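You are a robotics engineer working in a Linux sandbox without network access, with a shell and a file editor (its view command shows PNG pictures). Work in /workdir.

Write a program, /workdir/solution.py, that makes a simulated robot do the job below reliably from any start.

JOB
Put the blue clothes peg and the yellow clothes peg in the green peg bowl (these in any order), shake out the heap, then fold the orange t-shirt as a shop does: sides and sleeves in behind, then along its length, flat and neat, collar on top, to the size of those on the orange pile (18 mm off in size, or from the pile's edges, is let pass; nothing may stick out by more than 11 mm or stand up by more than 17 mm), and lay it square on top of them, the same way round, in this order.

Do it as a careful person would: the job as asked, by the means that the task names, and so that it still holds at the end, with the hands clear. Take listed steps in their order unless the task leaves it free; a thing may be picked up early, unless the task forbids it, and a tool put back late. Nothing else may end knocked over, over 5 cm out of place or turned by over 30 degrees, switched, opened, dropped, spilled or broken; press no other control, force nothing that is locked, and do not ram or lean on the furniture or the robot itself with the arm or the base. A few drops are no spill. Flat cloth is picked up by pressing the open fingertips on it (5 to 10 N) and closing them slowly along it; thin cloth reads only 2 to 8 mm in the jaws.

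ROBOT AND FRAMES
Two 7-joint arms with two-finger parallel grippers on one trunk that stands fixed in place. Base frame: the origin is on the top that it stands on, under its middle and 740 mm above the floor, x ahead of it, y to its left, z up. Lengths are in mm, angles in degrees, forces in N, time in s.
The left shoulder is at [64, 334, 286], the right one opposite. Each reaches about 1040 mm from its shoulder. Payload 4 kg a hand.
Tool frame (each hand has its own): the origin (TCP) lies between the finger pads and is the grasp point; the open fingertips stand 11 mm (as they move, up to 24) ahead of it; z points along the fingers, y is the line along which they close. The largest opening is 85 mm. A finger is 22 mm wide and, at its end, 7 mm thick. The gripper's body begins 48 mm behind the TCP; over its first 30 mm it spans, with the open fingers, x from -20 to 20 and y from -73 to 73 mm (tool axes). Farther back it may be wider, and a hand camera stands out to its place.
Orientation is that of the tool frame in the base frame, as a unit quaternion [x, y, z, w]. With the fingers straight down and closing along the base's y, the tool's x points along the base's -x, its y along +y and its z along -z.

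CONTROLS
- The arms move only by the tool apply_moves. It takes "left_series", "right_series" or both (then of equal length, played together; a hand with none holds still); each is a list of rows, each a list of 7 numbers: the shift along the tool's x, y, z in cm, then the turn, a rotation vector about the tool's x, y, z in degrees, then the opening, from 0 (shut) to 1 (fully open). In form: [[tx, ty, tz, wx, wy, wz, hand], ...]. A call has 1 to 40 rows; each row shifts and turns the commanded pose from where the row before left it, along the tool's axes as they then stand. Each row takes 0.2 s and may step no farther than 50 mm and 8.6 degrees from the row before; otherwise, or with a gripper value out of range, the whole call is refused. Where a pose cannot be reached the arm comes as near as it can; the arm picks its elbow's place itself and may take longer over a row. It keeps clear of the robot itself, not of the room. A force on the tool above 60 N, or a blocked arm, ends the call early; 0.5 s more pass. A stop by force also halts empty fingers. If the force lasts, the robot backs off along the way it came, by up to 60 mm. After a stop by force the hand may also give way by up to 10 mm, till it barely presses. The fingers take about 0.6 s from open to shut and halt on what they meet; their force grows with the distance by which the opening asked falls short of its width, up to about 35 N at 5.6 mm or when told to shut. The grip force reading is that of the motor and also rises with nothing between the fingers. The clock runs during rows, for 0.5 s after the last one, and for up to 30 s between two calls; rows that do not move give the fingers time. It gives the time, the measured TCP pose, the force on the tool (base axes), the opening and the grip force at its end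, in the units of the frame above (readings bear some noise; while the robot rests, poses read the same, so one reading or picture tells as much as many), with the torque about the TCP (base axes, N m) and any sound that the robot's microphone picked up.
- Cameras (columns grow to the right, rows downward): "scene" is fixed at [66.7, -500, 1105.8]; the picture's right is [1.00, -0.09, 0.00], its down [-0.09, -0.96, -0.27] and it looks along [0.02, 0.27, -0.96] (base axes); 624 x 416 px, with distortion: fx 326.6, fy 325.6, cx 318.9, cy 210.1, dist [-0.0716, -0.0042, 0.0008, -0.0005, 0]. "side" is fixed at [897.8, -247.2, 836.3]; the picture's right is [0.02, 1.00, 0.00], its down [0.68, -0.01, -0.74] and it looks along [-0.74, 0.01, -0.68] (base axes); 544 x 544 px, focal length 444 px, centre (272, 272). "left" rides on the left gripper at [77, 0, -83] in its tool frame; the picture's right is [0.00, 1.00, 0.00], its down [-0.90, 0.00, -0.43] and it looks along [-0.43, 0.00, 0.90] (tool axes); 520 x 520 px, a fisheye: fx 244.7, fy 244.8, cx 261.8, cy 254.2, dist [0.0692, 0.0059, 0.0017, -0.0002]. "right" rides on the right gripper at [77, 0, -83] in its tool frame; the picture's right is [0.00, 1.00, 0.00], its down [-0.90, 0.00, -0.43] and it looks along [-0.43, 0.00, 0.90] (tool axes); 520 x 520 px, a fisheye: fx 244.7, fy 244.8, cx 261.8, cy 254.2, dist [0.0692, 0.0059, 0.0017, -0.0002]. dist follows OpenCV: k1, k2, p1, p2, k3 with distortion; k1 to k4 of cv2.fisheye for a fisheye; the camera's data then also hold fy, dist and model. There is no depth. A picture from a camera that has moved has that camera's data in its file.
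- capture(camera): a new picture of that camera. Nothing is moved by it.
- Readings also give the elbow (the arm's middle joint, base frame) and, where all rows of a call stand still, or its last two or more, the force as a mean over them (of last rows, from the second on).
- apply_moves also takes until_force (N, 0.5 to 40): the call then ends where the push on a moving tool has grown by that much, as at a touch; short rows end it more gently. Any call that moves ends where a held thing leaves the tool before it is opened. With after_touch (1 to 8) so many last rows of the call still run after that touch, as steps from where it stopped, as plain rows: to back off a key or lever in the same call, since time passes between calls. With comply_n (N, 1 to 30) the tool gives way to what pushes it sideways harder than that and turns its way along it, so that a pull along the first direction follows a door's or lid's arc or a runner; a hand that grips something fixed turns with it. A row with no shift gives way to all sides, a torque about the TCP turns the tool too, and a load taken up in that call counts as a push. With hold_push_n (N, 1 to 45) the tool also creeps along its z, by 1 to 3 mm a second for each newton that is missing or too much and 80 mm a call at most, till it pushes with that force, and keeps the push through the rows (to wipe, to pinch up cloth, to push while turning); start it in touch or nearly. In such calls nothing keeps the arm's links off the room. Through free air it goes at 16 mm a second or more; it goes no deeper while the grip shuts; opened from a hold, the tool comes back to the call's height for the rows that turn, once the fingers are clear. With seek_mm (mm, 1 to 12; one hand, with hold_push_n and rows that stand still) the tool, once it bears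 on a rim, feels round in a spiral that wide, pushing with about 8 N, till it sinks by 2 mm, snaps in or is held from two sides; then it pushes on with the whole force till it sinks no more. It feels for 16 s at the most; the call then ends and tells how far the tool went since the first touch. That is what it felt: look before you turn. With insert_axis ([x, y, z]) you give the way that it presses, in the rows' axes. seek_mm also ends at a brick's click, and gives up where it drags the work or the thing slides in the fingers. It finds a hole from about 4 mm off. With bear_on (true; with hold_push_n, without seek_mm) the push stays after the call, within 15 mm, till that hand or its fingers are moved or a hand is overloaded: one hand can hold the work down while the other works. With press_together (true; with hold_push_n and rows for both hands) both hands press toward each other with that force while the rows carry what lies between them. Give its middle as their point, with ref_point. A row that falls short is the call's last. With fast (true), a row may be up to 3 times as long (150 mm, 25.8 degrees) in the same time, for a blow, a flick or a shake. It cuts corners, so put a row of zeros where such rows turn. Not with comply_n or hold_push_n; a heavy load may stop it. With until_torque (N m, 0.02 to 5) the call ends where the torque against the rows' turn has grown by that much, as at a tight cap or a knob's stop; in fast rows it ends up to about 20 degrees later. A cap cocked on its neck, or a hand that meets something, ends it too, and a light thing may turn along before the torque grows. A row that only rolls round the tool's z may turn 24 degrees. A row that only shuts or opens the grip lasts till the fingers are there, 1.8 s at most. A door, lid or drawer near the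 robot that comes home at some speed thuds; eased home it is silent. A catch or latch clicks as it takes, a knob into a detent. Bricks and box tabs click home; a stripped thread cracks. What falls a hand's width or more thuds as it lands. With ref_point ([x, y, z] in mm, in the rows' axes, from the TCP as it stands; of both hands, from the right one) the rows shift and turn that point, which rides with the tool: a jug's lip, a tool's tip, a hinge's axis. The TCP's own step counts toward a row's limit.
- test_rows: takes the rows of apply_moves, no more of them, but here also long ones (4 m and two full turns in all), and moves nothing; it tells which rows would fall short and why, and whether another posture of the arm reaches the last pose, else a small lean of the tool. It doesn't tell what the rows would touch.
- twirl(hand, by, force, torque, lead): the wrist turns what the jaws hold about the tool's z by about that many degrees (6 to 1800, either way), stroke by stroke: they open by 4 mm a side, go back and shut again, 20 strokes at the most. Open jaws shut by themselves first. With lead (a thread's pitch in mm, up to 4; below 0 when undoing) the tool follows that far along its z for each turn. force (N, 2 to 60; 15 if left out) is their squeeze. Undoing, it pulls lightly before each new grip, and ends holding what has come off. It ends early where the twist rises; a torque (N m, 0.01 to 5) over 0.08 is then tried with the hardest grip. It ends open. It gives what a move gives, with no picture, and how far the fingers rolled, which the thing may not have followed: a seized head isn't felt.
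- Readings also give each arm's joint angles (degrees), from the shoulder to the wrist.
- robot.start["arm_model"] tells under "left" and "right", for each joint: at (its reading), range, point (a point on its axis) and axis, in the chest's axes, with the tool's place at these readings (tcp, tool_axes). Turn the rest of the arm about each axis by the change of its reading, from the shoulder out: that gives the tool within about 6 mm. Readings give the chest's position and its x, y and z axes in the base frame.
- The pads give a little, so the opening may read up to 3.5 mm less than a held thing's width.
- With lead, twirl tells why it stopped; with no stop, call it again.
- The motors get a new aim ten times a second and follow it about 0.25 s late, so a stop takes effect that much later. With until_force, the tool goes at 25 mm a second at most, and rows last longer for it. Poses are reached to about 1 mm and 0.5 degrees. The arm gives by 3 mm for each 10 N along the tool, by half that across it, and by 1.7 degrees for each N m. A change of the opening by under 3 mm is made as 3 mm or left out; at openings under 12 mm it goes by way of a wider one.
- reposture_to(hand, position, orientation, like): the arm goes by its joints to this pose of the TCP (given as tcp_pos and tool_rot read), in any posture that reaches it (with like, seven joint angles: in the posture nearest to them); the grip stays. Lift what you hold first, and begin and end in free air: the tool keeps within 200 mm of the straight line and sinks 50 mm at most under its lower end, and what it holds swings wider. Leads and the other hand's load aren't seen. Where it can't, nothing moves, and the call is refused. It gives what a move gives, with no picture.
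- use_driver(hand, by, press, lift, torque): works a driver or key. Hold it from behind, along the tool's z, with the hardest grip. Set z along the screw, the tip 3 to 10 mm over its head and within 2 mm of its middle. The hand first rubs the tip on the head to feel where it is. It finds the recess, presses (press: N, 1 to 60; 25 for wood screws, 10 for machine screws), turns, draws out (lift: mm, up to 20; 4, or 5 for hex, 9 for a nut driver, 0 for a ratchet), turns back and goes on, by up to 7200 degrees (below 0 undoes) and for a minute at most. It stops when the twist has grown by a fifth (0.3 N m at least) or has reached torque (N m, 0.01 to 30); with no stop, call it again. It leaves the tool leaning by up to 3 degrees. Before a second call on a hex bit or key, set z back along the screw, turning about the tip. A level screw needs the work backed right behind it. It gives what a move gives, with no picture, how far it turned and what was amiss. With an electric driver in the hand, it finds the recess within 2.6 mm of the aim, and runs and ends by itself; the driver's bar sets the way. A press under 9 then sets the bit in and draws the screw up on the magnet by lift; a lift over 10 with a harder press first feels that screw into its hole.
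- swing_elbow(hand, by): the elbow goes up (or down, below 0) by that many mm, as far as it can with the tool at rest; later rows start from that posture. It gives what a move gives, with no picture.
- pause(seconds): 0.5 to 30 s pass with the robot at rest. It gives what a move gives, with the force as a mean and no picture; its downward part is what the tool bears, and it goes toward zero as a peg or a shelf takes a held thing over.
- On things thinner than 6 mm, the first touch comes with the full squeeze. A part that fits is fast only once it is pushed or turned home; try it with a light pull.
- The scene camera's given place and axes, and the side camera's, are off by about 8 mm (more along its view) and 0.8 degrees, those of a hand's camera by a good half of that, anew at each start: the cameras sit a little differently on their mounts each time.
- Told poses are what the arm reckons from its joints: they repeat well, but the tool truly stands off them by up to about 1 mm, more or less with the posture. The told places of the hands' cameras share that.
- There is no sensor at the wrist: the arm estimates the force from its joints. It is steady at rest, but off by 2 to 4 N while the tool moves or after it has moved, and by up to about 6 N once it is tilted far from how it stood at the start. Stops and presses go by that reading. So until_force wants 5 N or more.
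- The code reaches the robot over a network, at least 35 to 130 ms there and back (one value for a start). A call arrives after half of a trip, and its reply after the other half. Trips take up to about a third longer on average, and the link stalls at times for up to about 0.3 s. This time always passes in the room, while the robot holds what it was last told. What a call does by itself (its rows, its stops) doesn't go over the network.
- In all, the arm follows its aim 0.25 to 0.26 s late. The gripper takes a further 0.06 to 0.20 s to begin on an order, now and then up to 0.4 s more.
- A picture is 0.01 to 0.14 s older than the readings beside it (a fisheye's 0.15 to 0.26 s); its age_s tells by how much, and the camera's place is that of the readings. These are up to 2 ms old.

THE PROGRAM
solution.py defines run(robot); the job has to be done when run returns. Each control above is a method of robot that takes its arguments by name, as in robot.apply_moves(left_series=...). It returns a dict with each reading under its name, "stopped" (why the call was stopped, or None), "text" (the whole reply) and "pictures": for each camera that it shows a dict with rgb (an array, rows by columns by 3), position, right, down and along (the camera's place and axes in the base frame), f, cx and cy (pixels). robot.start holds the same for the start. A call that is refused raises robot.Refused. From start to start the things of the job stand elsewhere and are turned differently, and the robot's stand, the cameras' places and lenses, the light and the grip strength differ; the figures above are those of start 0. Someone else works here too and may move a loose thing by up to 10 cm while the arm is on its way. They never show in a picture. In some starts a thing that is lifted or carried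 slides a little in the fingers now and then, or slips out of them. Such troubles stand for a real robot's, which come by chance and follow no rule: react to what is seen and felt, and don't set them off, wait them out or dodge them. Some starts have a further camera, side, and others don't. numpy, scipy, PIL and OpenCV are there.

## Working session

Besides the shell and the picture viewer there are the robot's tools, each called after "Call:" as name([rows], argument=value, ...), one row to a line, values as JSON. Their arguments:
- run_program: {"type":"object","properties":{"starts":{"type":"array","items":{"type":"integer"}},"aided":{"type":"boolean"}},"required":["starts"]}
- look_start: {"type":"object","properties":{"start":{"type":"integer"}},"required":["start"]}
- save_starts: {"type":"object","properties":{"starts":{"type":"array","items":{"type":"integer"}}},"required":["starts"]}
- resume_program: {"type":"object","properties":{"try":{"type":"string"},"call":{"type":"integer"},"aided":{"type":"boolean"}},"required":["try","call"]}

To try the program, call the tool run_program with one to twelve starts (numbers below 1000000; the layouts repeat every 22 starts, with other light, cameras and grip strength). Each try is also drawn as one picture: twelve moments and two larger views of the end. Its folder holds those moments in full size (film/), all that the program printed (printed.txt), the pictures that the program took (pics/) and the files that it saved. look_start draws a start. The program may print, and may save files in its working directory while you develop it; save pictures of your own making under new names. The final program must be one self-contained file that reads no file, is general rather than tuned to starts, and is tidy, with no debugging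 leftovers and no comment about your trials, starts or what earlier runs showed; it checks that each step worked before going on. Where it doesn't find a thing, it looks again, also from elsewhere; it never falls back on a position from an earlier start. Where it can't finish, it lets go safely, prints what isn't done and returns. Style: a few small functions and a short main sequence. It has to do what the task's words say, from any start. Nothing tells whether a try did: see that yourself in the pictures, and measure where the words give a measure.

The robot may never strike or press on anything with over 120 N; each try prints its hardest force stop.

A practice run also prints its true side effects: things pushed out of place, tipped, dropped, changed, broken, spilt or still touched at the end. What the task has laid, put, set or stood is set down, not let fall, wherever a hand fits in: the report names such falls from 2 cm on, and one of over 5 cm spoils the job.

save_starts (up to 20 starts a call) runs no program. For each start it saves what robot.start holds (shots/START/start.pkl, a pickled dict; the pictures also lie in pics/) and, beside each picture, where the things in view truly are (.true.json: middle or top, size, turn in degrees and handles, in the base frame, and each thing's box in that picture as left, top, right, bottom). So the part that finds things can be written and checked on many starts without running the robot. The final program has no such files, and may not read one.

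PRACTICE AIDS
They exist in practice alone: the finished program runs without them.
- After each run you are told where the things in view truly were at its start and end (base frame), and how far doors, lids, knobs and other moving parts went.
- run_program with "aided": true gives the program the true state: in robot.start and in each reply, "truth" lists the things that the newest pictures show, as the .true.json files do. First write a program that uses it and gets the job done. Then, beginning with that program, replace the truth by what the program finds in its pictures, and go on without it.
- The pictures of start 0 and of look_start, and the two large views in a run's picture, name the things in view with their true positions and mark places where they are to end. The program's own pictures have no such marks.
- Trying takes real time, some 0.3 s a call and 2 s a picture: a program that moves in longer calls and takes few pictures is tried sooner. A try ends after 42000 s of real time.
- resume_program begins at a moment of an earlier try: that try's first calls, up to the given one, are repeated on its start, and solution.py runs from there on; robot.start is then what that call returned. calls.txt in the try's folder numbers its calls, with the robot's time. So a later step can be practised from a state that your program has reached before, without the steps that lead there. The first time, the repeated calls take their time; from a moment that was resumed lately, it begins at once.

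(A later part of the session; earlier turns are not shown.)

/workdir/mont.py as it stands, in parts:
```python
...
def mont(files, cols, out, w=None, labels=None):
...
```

View /workdir/pics/m1.png

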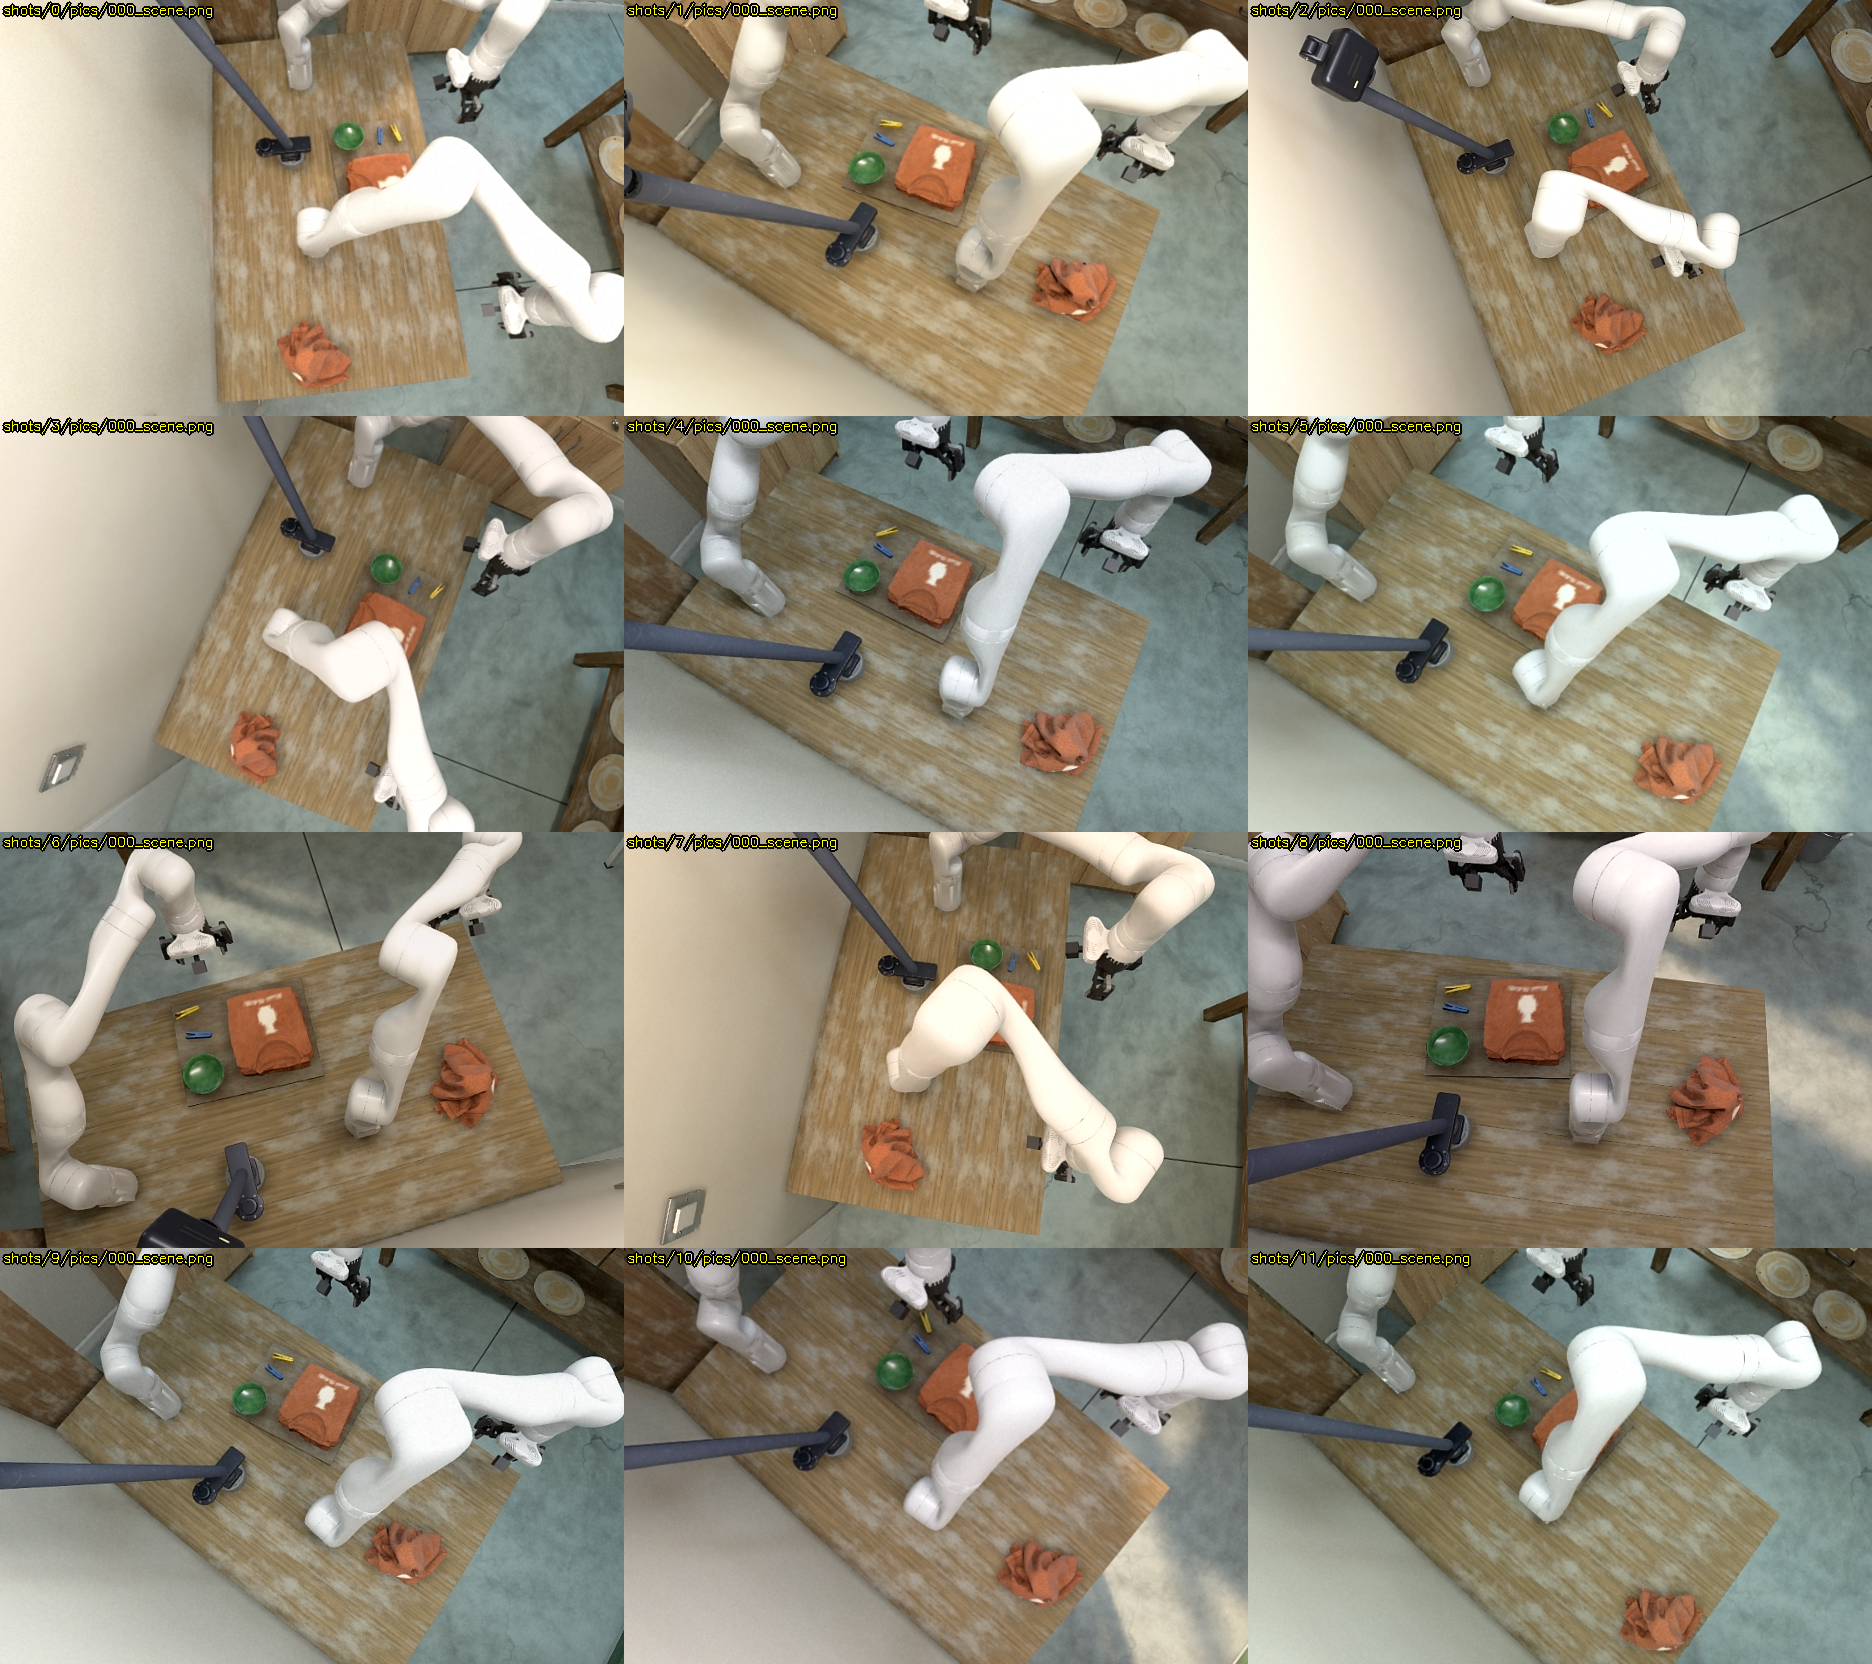

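View /workdir/pics/m2.png

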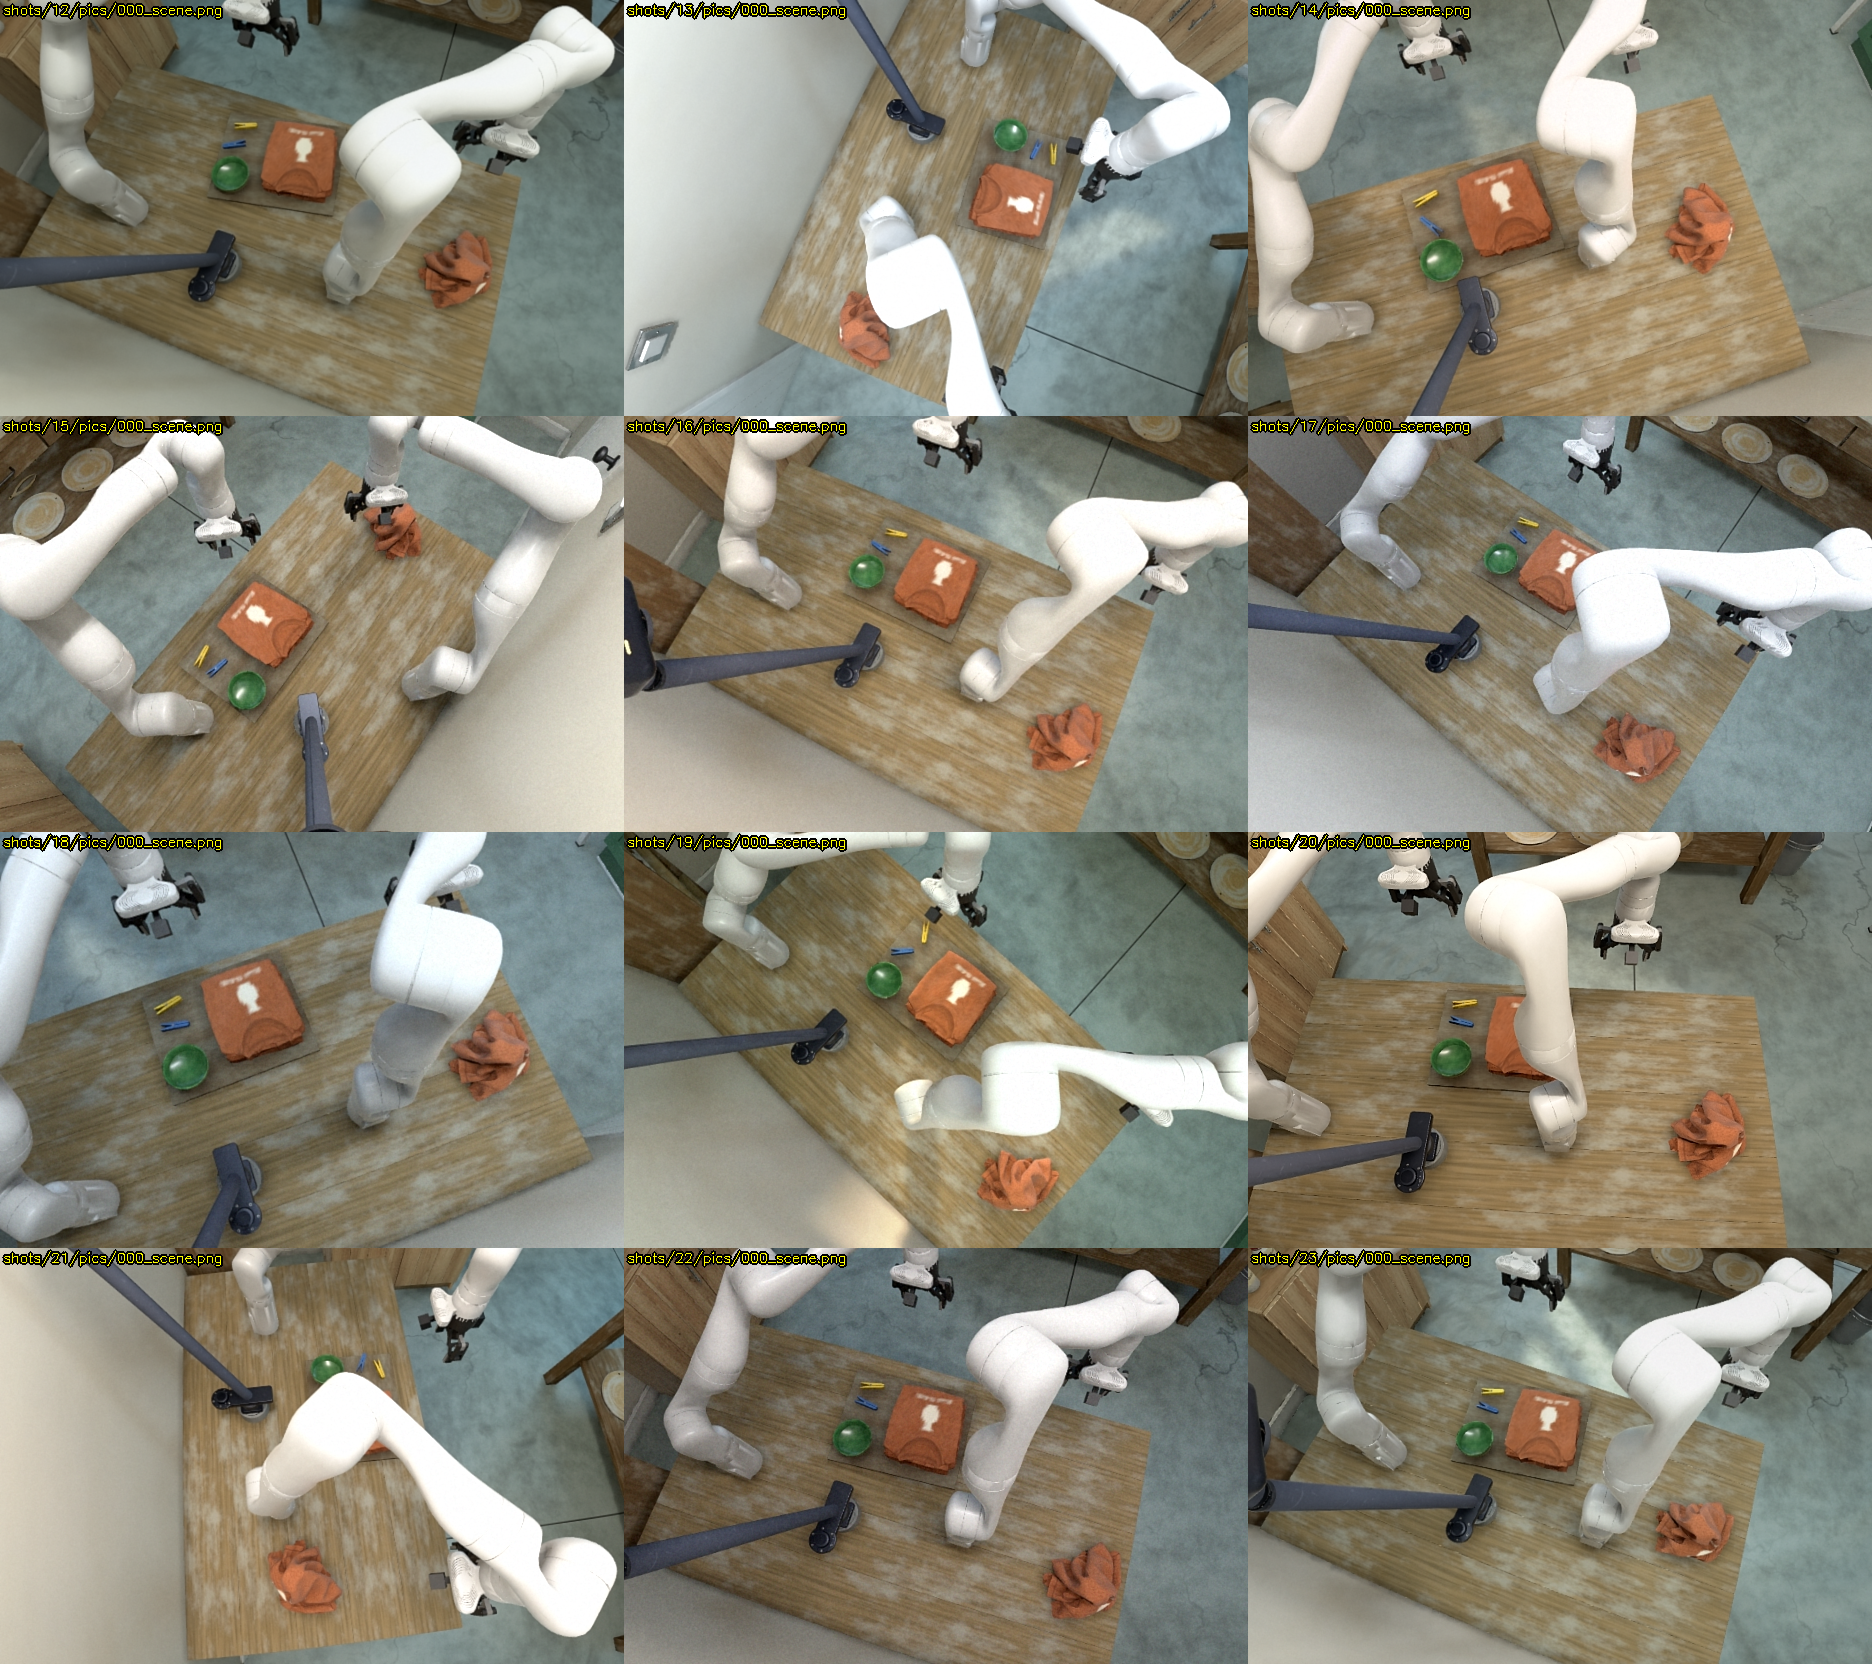

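```bash
cd /workdir; cat > cam.py <<'E'
import numpy as np, cv2, json, pickle
def load(png):
    d=json.load(open(png[:-4]+'.json'))
    for k in ('position','right','down','along'): d[k]=np.array(d[k],float)
    d['rgb']=cv2.imread(png)[:,:,::-1].copy()
    return d
def project(p,P):
    P=np.asarray(P,float); v=P-p['position']
    x,y,z=v@p['right'],v@p['down'],v@p['along']
    k=p.get('dist'); fy=p.get('fy',p['f'])
    if p.get('model')=='fisheye':
        r=np.hypot(x,y)+1e-9; t=np.arctan2(r,z); t2=t*t
        s=t*(1+t2*(k[0]+t2*(k[1]+t2*(k[2]+t2*k[3]))))/r
        a,b=x*s,y*s; ok=t<1.15
    else:
        ok=z>1; z=np.maximum(z,1); a,b=x/z,y/z; r2=a*a+b*b; ok=ok&(r2<2.2)
        if k is not None:
            s=1+r2*(k[0]+r2*(k[1]+r2*k[4]))
            a,b=a*s+2*k[2]*a*b+k[3]*(r2+2*a*a),b*s+k[2]*(r2+2*b*b)+2*k[3]*a*b
    u,w=p['cx']+p['f']*a,p['cy']+fy*b
    return np.stack([np.where(ok,u,-1e4),np.where(ok,w,-1e4)],-1)
def top(p,x0=-450,x1=950,y0=-1000,y1=700,res=2.,z=0):
    # rows: x falling, cols: y falling
    X,Y=np.meshgrid(np.arange(x1,x0,-res),np.arange(y1,y0,-res),indexing='ij')
    uv=project(p,np.stack([X,Y,np.full_like(X,z)],-1)).astype(np.float32)
    return cv2.remap(p['rgb'],uv[...,0],uv[...,1],cv2.INTER_CUBIC)
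def grid(im,x0=-450,x1=950,y0=-1000,y1=700,res=2.,step=100):
    im=im[:,:,::-1].copy(); o=im.copy()
    for x in range(int(np.ceil(x0/step))*step,int(x1)+1,step):
        r=int((x1-x)/res); cv2.line(o,(0,r),(im.shape[1],r),(255,255,0),1)
    for y in range(int(np.ceil(y0/step))*step,int(y1)+1,step):
        c=int((y1-y)/res); cv2.line(o,(c,0),(c,im.shape[0]),(255,255,0),1)
    im=cv2.addWeighted(im,.75,o,.25,0)
    for x in range(int(np.ceil(x0/step))*step,int(x1)+1,step): cv2.putText(im,str(x),(2,int((x1-x)/res)),0,.35,(0,255,255),1)
    for y in range(int(np.ceil(y0/step))*step,int(y1)+1,step): cv2.putText(im,str(y),(int((y1-y)/res),im.shape[0]-4),0,.35,(0,255,255),1)
    return im
E
python3 - <<'E'
from cam import *; from mont import mont
ims=[]
for s in (0,2,6,7,14,15):
    p=load(f'shots/{s}/pics/000_scene.png'); ims.append(grid(top(p,res=2.8),res=2.8))
mont(ims,3,'pics/t.png',labels=[0,2,6,7,14,15])
E
```

```text
(no output)
```

View /workdir/pics/t.png

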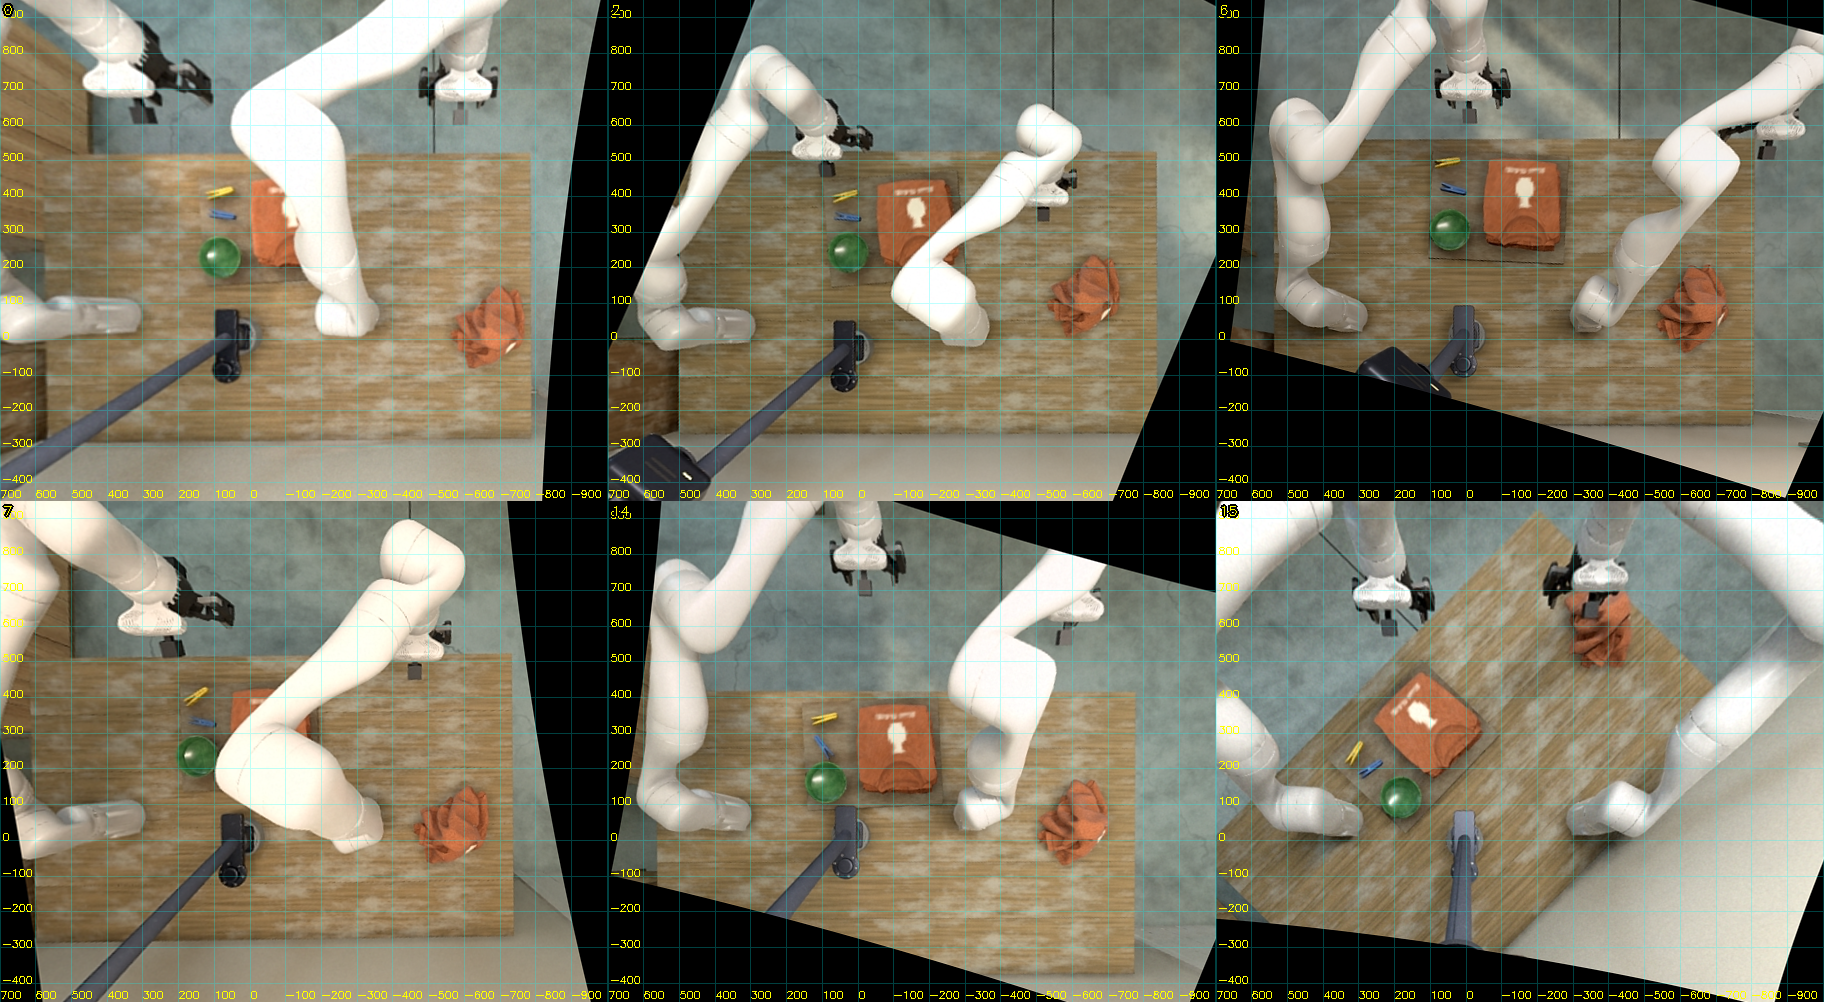

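```bash
cd /workdir; mkdir -p dev; cat > dev/lib0.py <<'E'
import time, json, pickle
import numpy as np, cv2
from scipy.spatial.transform import Rotation as Rot
A=lambda *v: np.array(v,float)
def unit(v): v=np.asarray(v,float); return v/np.linalg.norm(v)
def frame(z,x):
    z=unit(z); x=unit(np.asarray(x,float)-z*np.dot(x,z)); return np.column_stack([x,np.cross(z,x),z])
def down(yaw=0):
    a=np.radians(yaw); return frame([0,0,-1],[-np.cos(a),-np.sin(a),0])
class Bot:
    def __init__(s,robot):
        s.r=robot; s.last=robot.start
        s.grip={h:(1.0 if s.last[h+'_opening']>80 else 0.0 if s.last[h+'_opening']<20 else s.last[h+'_opening']/85) for h in('left','right')}
        s.t0=time.time()
    def pos(s,h): return np.array(s.last[h+'_tcp_pos'],float)
    def rot(s,h): return Rot.from_quat(s.last[h+'_tool_rot']).as_matrix()
    def log(s,tag,hs=('left','right')):
        L=s.last
        print(f"[{L['clock']:.1f}|{time.time()-s.t0:.0f}] {tag} stop={L['stopped']}",*[f"\n    {h}: {L[h+'_tcp_pos']} z{np.round(s.rot(h)[:,2],2)} o{L[h+'_opening']} F{L[h+'_contact_force']} q{np.round(L[h+'_joint angles']).astype(int)}" for h in hs],flush=True)
    def move(s,step=45.,turn=8.,tag='',**kw):
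        """left/right: list of (pos, rot, grip), None keeps"""
        ways={h:kw.pop(h) for h in('left','right') if h in kw}
        ways={h:([w] if isinstance(w,tuple) else w) for h,w in ways.items()}
        cur={h:(s.pos(h),s.rot(h),s.grip[h]) for h in ways}; rows={h:[] for h in ways}
        for i in range(len(next(iter(ways.values())))):
            nxt={h:tuple(c if v is None else v for c,v in zip(cur[h],(tuple(ways[h][i])+(None,None))[:3])) for h in ways}
            rv={h:Rot.from_matrix(cur[h][1].T@nxt[h][1]).as_rotvec() for h in ways}
            n=max(int(np.ceil(max(np.linalg.norm(nxt[h][0]-cur[h][0])/step,np.degrees(np.linalg.norm(rv[h]))/turn,ways[h][i][3] if len(ways[h][i])>3 else 1))) for h in ways)
            for h in ways:
                for k in range(n):
                    R=cur[h][1]@Rot.from_rotvec(rv[h]*k/n).as_matrix()
                    rows[h].append([*(R.T@(nxt[h][0]-cur[h][0])/n/10),*np.degrees(rv[h]/n),float(np.clip(cur[h][2]+(nxt[h][2]-cur[h][2])*(k+1)/n,0,1))])
            cur=nxt
        N=len(rows[h])
        for i in range(0,N,40):
            s.last=s.r.apply_moves(**{h+'_series':[[float(v) for v in r] for r in rows[h][i:i+40]] for h in ways},**kw)
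            for h in ways: s.grip[h]=rows[h][min(N,i+40)-1][6]
            if s.last['stopped']: break
        s.log(tag+f' n={N} err='+str([round(float(np.linalg.norm(s.pos(h)-cur[h][0])),1) for h in ways]),ways)
        return s.last
    def look(s,*cams):
        out=[]
        for c in cams:
            r=s.r.capture(camera=c); out.append(r['pictures'][c])
            for t in r.get('truth',[]) or []:
                if t['name']=='orange t-shirt' and c==cams[0]: print('   TRUTH',{k:v for k,v in t.items() if k not in('name','box')}); s.truth=t
        return out
E
cat > dev/e1.py <<'E'
def run(robot):
    b=Bot(robot)
    print([k for k in robot.start], [m for m in dir(robot) if not m.startswith('_')])
    t=[t for t in robot.start['truth'] if t['name']=='orange t-shirt'][0]
    c=A(*t['centre'])
    r=b.move(right=[(A(300,-680,310),down(-45)),(A(c[0],c[1],220),down(-90))],tag='over')
    print(r['text'],list(r),list(r['pictures']))
    b.look('right','scene')
    b.move(right=(A(c[0],c[1]-20,50),),tag='down')
    r=b.move(right=(None,None,0.),tag='shut'); print(r['text'])
    b.look('right')
    b.move(right=(A(c[0]+50,c[1],500),),tag='up')
    b.look('side','scene')
    b.move(right=(A(350,-680,750),frame([1,-1,-1],[0,0,-1])),tag='up')
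    b.look('side','scene','right')
E
cat > mk.sh <<'E'
#!/bin/bash
cat "$@" > /workdir/solution.py
E
chmod +x mk.sh; ./mk.sh dev/lib0.py dev/e1.py
```

```text
(no output)
```

Call:
run_program(starts=[0], aided=true)

```text
start 0: the program ran to its end; ended at 16 s after 13 calls; force stops 0; side effects: class tee is still touched; picture: runs/003_start0/film.png
truly, at the start (base frame, mm): blue clothes peg middle [331.0, 47.0, 20.0], turned 81.0 degrees; green peg bowl middle [211.0, 41.0, 32.0], turned 93.0 degrees; yellow clothes peg middle [391.0, 51.0, 20.0], turned 105.0 degrees; orange t-shirt middle [16.0, -687.0, 35.0], its own corners (two of the hem, then the upper outer ends) [[95.0, -693.0, 2.0], [18.0, -711.0, 2.0], [0.0, -587.0, 1.0], [75.0, -760.0, 3.0]], the middle of its top edge [-77.0, -634.0, 2.0], 18% lying open; folded orange t-shirt middle [308.0, -146.0, 43.0], turned 94.0 degrees; folded orange t-shirt middle [302.0, -153.0, 22.0], turned 92.0 degrees; shirt board middle [298.0, -80.0, 6.0], turned 93.0 degrees
truly, at the end (base frame, mm): blue clothes peg middle [331.0, 47.0, 20.0], turned 81.0 degrees; green peg bowl middle [211.0, 41.0, 32.0], turned 93.0 degrees; yellow clothes peg middle [391.0, 51.0, 20.0], turned 105.0 degrees; orange t-shirt middle [370.0, -692.0, 671.0], its own corners (two of the hem, then the upper outer ends) [[415.0, -695.0, 602.0], [394.0, -718.0, 680.0], [369.0, -692.0, 550.0], [422.0, -707.0, 532.0]], the middle of its top edge [354.0, -746.0, 588.0], 10% lying open; folded orange t-shirt middle [308.0, -146.0, 43.0], turned 94.0 degrees; folded orange t-shirt middle [302.0, -153.0, 22.0], turned 92.0 degrees; shirt board middle [298.0, -80.0, 6.0], turned 93.0 degrees
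truly, parts that move: light switch rocker turns from -7 (shut) to 7 (open) degrees: 7 at the start, 7 to 7 on the way, 7 at the end
.0, 2.0], [0.0, -587.0, 1.0], [75.0, -760.0, 3.0]], 'lies_open': 0.18, 'neck': [-77.0, -634.0, 2.0]}
[4.7|8] down n=4 err=[0.9] stop=None 
    right: [15.7, -707.7, 50.4] z[-0.  0. -1.] o85.2 F[-0.5, -0.3, -1.5] q[ -64   41   48  120  -47   41 -127]
[8.6|52] shut n=1 err=[1.0] stop=None 
    right: [16.1, -708.0, 51.3] z[ 0.  0. -1.] o13.2 F[0.8, 0.5, 2.4] q[ -64   41   48  120  -48   41 -127]
clock: 8.6
left_tcp_pos: [455.8, -62.2, 376.2]
left_tool_rot: [0.0, 1.0, 0.0, 0.001]
left_contact_force: [0.1, 0.2, 0.1]
left_mean force: [0.06, 0.16, 0.14]
left_torque: [-0.01, -0.02, -0.02]
left_opening: 85.2
left_grip_force: 0.0
left_joint angles: [46.0, 36.1, 3.6, 42.8, -2.2, 101.1, 136.5]
left_elbow: [236.0, 155.0, 626.0]
right_tcp_pos: [16.1, -708.0, 51.3]
right_tool_rot: [0.708, 0.707, 0.0, 0.0]
right_contact_force: [0.8, 0.5, 2.4]
right_mean force: [-0.56, -0.46, 1.01]
right_torque: [-0.19, 0.12, 0.13]
right_opening: 13.2
right_grip_force: 33.3
right_joint angles: [-64.0, 40.8, 47.7, 119.5, -47.5, 41.0, -126.9]
right_elbow: [176.0, -583.0, 601.1]
right joints allow a turn about the tool's z of: [70.0, -360.0]
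chest position: [0.0, 0.0, 285.8]
chest axes: [[1.0, 0.0, 0.0], [0.0, 1.0, -0.0001], [0.0, 0.0001, 1.0]]
   TRUTH {'centre': [20.0, -690.0, 24.0], 'corners': [[127.0, -751.0, 2.0], [4.0, -573.0, 3.0], [-91.0, -637.0, 16.0], [6.0, -780.0, 7.0]], 'top_z': 90.0, 'own_corners': [[98.0, -692.0, 2.0], [17.0, -707.0, 1.0], [0.0, -587.0, 1.0], [76.0, -760.0, 3.0]], 'lies_open': 0.17, 'neck': [-77.0, -643.0, 6.0]}
[11.5|88] up n=11 err=[0.9] stop=None 
    right: [66.5, -687.0, 499.3] z[-0.  0. -1.] o13.2 F[-1.4, -0.8, -0.8] q[ -38   14   75   63  -15  112 -163]
   TRUTH {'centre': [74.0, -665.0, 427.0], 'corners': [[131.0, -727.0, 267.0], [89.0, -574.0, 432.0], [10.0, -598.0, 424.0], [39.0, -742.0, 310.0]], 'top_z': 536.0, 'own_corners': [[120.0, -655.0, 363.0], [68.0, -680.0, 417.0], [55.0, -588.0, 332.0], [115.0, -728.0, 263.0]], 'lies_open': 0.11, 'neck': [38.0, -631.0, 340.0]}
[15.3|145] up n=9 err=[2.3] stop=None 
    right: [348.2, -679.1, 751.1] z[ 0.58 -0.58 -0.57] o12.5 F[-1.0, 0.3, -0.3] q[  34   13  130   49  -48   91 -154]
   TRUTH {'centre': [370.0, -693.0, 672.0], 'corners': [[428.0, -782.0, 583.0], [415.0, -616.0, 667.0], [285.0, -665.0, 679.0], [390.0, -803.0, 600.0]], 'top_z': 792.0, 'own_corners': [[414.0, -694.0, 602.0], [393.0, -720.0, 680.0], [360.0, -702.0, 551.0], [432.0, -703.0, 534.0]], 'lies_open': 0.12, 'neck': [343.0, -753.0, 593.0]}
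```

```bash
cd /workdir; ls -R runs/003_start0; head -c 3500 runs/003_start0/printed.txt; cat runs/003_start0/calls.txt | cut -c1-200
```

```text
runs/003_start0:
calls.txt
film
film.png
pics
printed.txt
solution.py

runs/003_start0/film:
00_0s.png
01_0s.png
02_3s.png
03_3s.png
04_9s.png
05_9s.png
06_12s.png
07_12s.png
08_15s.png
09_15s.png
10_16s.png
11_16s.png

runs/003_start0/pics:
000_left.json
000_left.png
000_right.json
000_right.png
000_scene.json
000_scene.png
000_side.json
000_side.png
002_right.json
002_right.png
003_scene.json
003_scene.png
007_right.json
007_right.png
009_side.json
009_side.png
010_scene.json
010_scene.png
012_side.json
012_side.png
013_scene.json
013_scene.png
014_right.json
014_right.png
['stopped', 'text', 'clock', 'left_tcp_pos', 'left_tool_rot', 'left_contact_force', 'left_torque', 'left_opening', 'left_grip_force', 'left_joint angles', 'left_elbow', 'right_tcp_pos', 'right_tool_rot', 'right_contact_force', 'right_torque', 'right_opening', 'right_grip_force', 'right_joint angles', 'right_elbow', 'chest position', 'chest axes', 'truth', 'pictures', 'arm_model'] ['Refused', 'start']
[3.2|2] over n=13 err=[1.5] stop=None 
    right: [15.0, -686.5, 219.0] z[ 0.01 -0.   -1.  ] o85.2 F[0.1, 0.6, -0.6] q[ -46   22   69  111  -23   63 -145]
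clock: 3.2
left_tcp_pos: [455.8, -62.2, 376.5]
left_tool_rot: [0.0, 1.0, -0.001, 0.001]
left_contact_force: [-0.1, 0.1, 0.0]
left_torque: [-0.02, -0.02, 0.0]
left_opening: 85.2
left_grip_force: 0.2
left_joint angles: [46.0, 36.1, 3.6, 42.8, -2.2, 101.0, 136.5]
left_elbow: [236.0, 155.0, 626.0]
right_tcp_pos: [15.0, -686.5, 219.0]
right_tool_rot: [0.707, 0.707, 0.002, 0.003]
right_contact_force: [0.1, 0.6, -0.6]
right_torque: [0.04, -0.13, 0.03]
right_opening: 85.2
right_grip_force: 0.0
right_joint angles: [-46.0, 21.8, 69.0, 111.0, -23.3, 63.0, -145.3]
right_elbow: [165.1, -453.0, 674.0]
right joints allow a turn about the tool's z of: [80.0, -350.0]
chest position: [0.0, 0.0, 285.8]
chest axes: [[1.0, 0.0, 0.0], [0.0, 1.0, 0.0], [0.0, 0.0, 1.0]] ['stopped', 'text', 'clock', 'left_tcp_pos', 'left_tool_rot', 'left_contact_force', 'left_torque', 'left_opening', 'left_grip_force', 'left_joint angles', 'left_elbow', 'right_tcp_pos', 'right_tool_rot', 'right_contact_force', 'right_torque', 'right_opening', 'right_grip_force', 'right_joint angles', 'right_elbow', "right joints allow a turn about the tool's z of", 'chest position', 'chest axes', 'truth', 'pictures'] []
   TRUTH {'centre': [16.0, -687.0, 35.0], 'corners': [[123.0, -756.0, 3.0], [4.0, -573.0, 11.0], [-95.0, -629.0, 2.0], [-7.0, -776.0, 12.0]], 'top_z': 131.0, 'own_corners': [[95.0, -693.0, 2.0], [18.0, -711.0, 2.0], [0.0, -587.0, 1.0], [75.0, -760.0, 3.0]], 'lies_open': 0.18, 'neck': [-77.0, -634.0, 2.0]}
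[4.7|8] down n=4 err=[0.9] stop=None 
    right: [15.7, -707.7, 50.4] z[-0.  0. -1.] o85.2 F[-0.5, -0.3, -1.5] q[ -64   41   48  120  -47   41 -127]
[8.6|52] shut n=1 err=[1.0] stop=None 
    right: [16.1, -708.0, 51.3] z[ 0.  0. -1.] o13.2 F[0.8, 0.5, 2.4] q[ -64   41   48  120  -48   41 -127]
clock: 8.6
left_tcp_pos: [455.8, -62.2, 376.2]
left_tool_rot: [0.0, 1.0, 0.0, 0.001]
left_contact_force: [0.1, 0.2, 0.1]
left_mean force: [0.06, 0.16, 0.14]
left_torque: [-0.01, -0.02, -0.02]
left_opening: 85.2
left_grip_force: 0.0
left_joint angles: [46.0, 36.1, 3.6, 42.8, -2.2, 101.1, 136.5]
left_elbow: [236.0, 155.0, 626.0]
right_tcp_pos: [16.1, -708.0, 51.3]
right_tool_rot: [0.708, 0.707, 0.0, 0.0]
right_contact_force: [0.8, 0.5, 2.4]
right_mean force: [-0.56, -0.46, 1.01]
right_torque: [-0.19, 0.12, 0.13]
right_opening: 13.2
right_grip_force: 33.3
right_joint angles: [-64.0, 40.8, 47.7, 119.5, -47.5, 41.0, -126.9]
right_elbow: [176.0, -583.0, 601.1]
right joints allow a turn about the tool's z of: [70.0, -360.0]
chest position: [0.0, 0.0, 285.8]
chest axes: [[1.0, 0.0, 0.0], [0.0, 1.0, -0.0001], [0.0, 0.0001, 1.0]]
   TRUTH {'centre': [20.0, -690.0, 24.0], 'corners': [[127.0, -751.0, 2.0], [4.0, -573.0, 3.0], [-91.0, -637.0, 16.0], [6.0, -780.0, 7.0]], 'top_z': 90.0, 'own_corners': [[98.0, -692.0, 2.0], [17.0, -707.0, 1.0], [0.0, -587.0, 1.0], [76.0, -760.0, 3.0]], 'lies_open': 0.17, 'neck': [-77.0, -643.0, 6.0]}
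[11.5|88] up n=11 err1 3.2 s apply_moves
2 3.2 s capture
3 3.3 s capture
4 4.7 s apply_moves
5 8.6 s apply_moves
6 8.7 s capture
7 11.5 s apply_moves
8 11.5 s capture
9 11.6 s capture
10 15.3 s apply_moves
11 15.3 s capture
12 15.4 s capture
13 15.5 s capture
```

View /workdir/runs/003_start0/film.png

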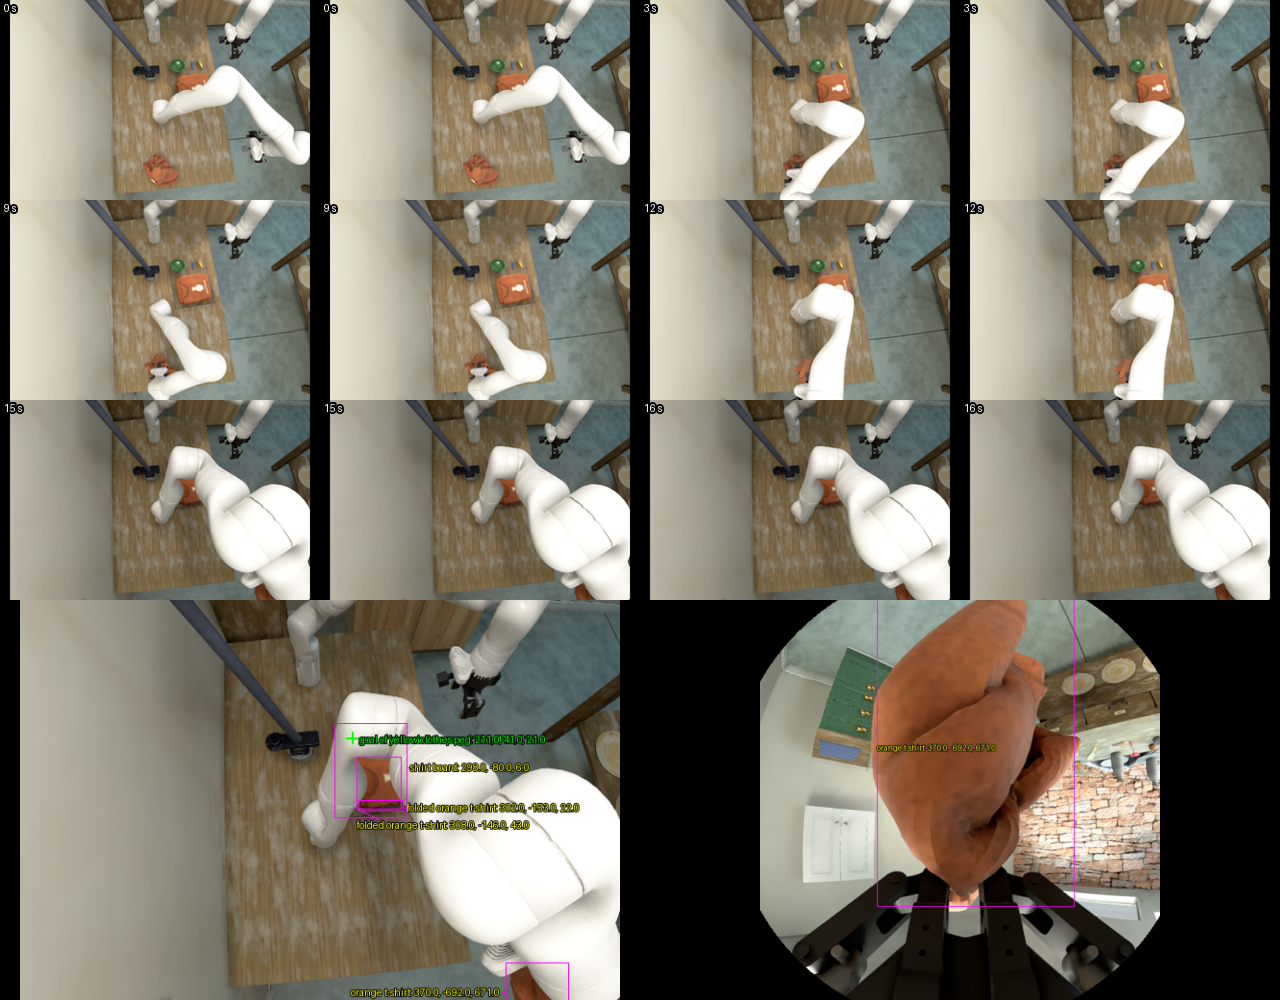

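```bash
cd /workdir; which gcc g++ cc clang rustc tcc as ld; python3 --version; pip list 2>/dev/null; lscpu | grep -E "Model name|Flags" | cut -c1-600
cat > dev/e2.py <<'E'
def run(robot):
    b=Bot(robot)
    t=[t for t in robot.start['truth'] if t['name']=='orange t-shirt'][0]
    c=A(*t['centre'])
    k={16:0,154:1,141:2,88:3}[int(c[0])]
    g=A(*(t['own_corners'][2],t['own_corners'][3],t['neck'],t['own_corners'][0])[k])
    d=c-g; d[2]=0; d=unit(d); g=g+d*12; g[2]=27
    b.move(right=[(A(300,-680,310),down(-45)),(A(g[0],g[1],220),down(-90),.5),(g,)],left=(A(500,0,450),frame([0.3,-1,-.0],[0,0,1])),tag='over')
    r=b.move(right=(None,None,0.),tag='shut')
    b.move(right=[(A(150,-650,600),frame([0.3,-.5,-1],[0,1,0])),(A(500,-550,700),frame([1,0,-1],[0,0,1])),(A(650,-400,750),frame([1,0,-1],[0,0,1]))],tag='up')
    b.look('left','scene')
E
./mk.sh dev/lib0.py dev/e2.py
```

```text
Python 3.13.15
which: no gcc in (/usr/local/sbin:/usr/local/bin:/usr/sbin:/usr/bin:/sbin:/bin)
which: no g++ in (/usr/local/sbin:/usr/local/bin:/usr/sbin:/usr/bin:/sbin:/bin)
which: no cc in (/usr/local/sbin:/usr/local/bin:/usr/sbin:/usr/bin:/sbin:/bin)
which: no clang in (/usr/local/sbin:/usr/local/bin:/usr/sbin:/usr/bin:/sbin:/bin)
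which: no rustc in (/usr/local/sbin:/usr/local/bin:/usr/sbin:/usr/bin:/sbin:/bin)
which: no tcc in (/usr/local/sbin:/usr/local/bin:/usr/sbin:/usr/bin:/sbin:/bin)
which: no as in (/usr/local/sbin:/usr/local/bin:/usr/sbin:/usr/bin:/sbin:/bin)
which: no ld in (/usr/local/sbin:/usr/local/bin:/usr/sbin:/usr/bin:/sbin:/bin)
bash: lscpu: command not found
```

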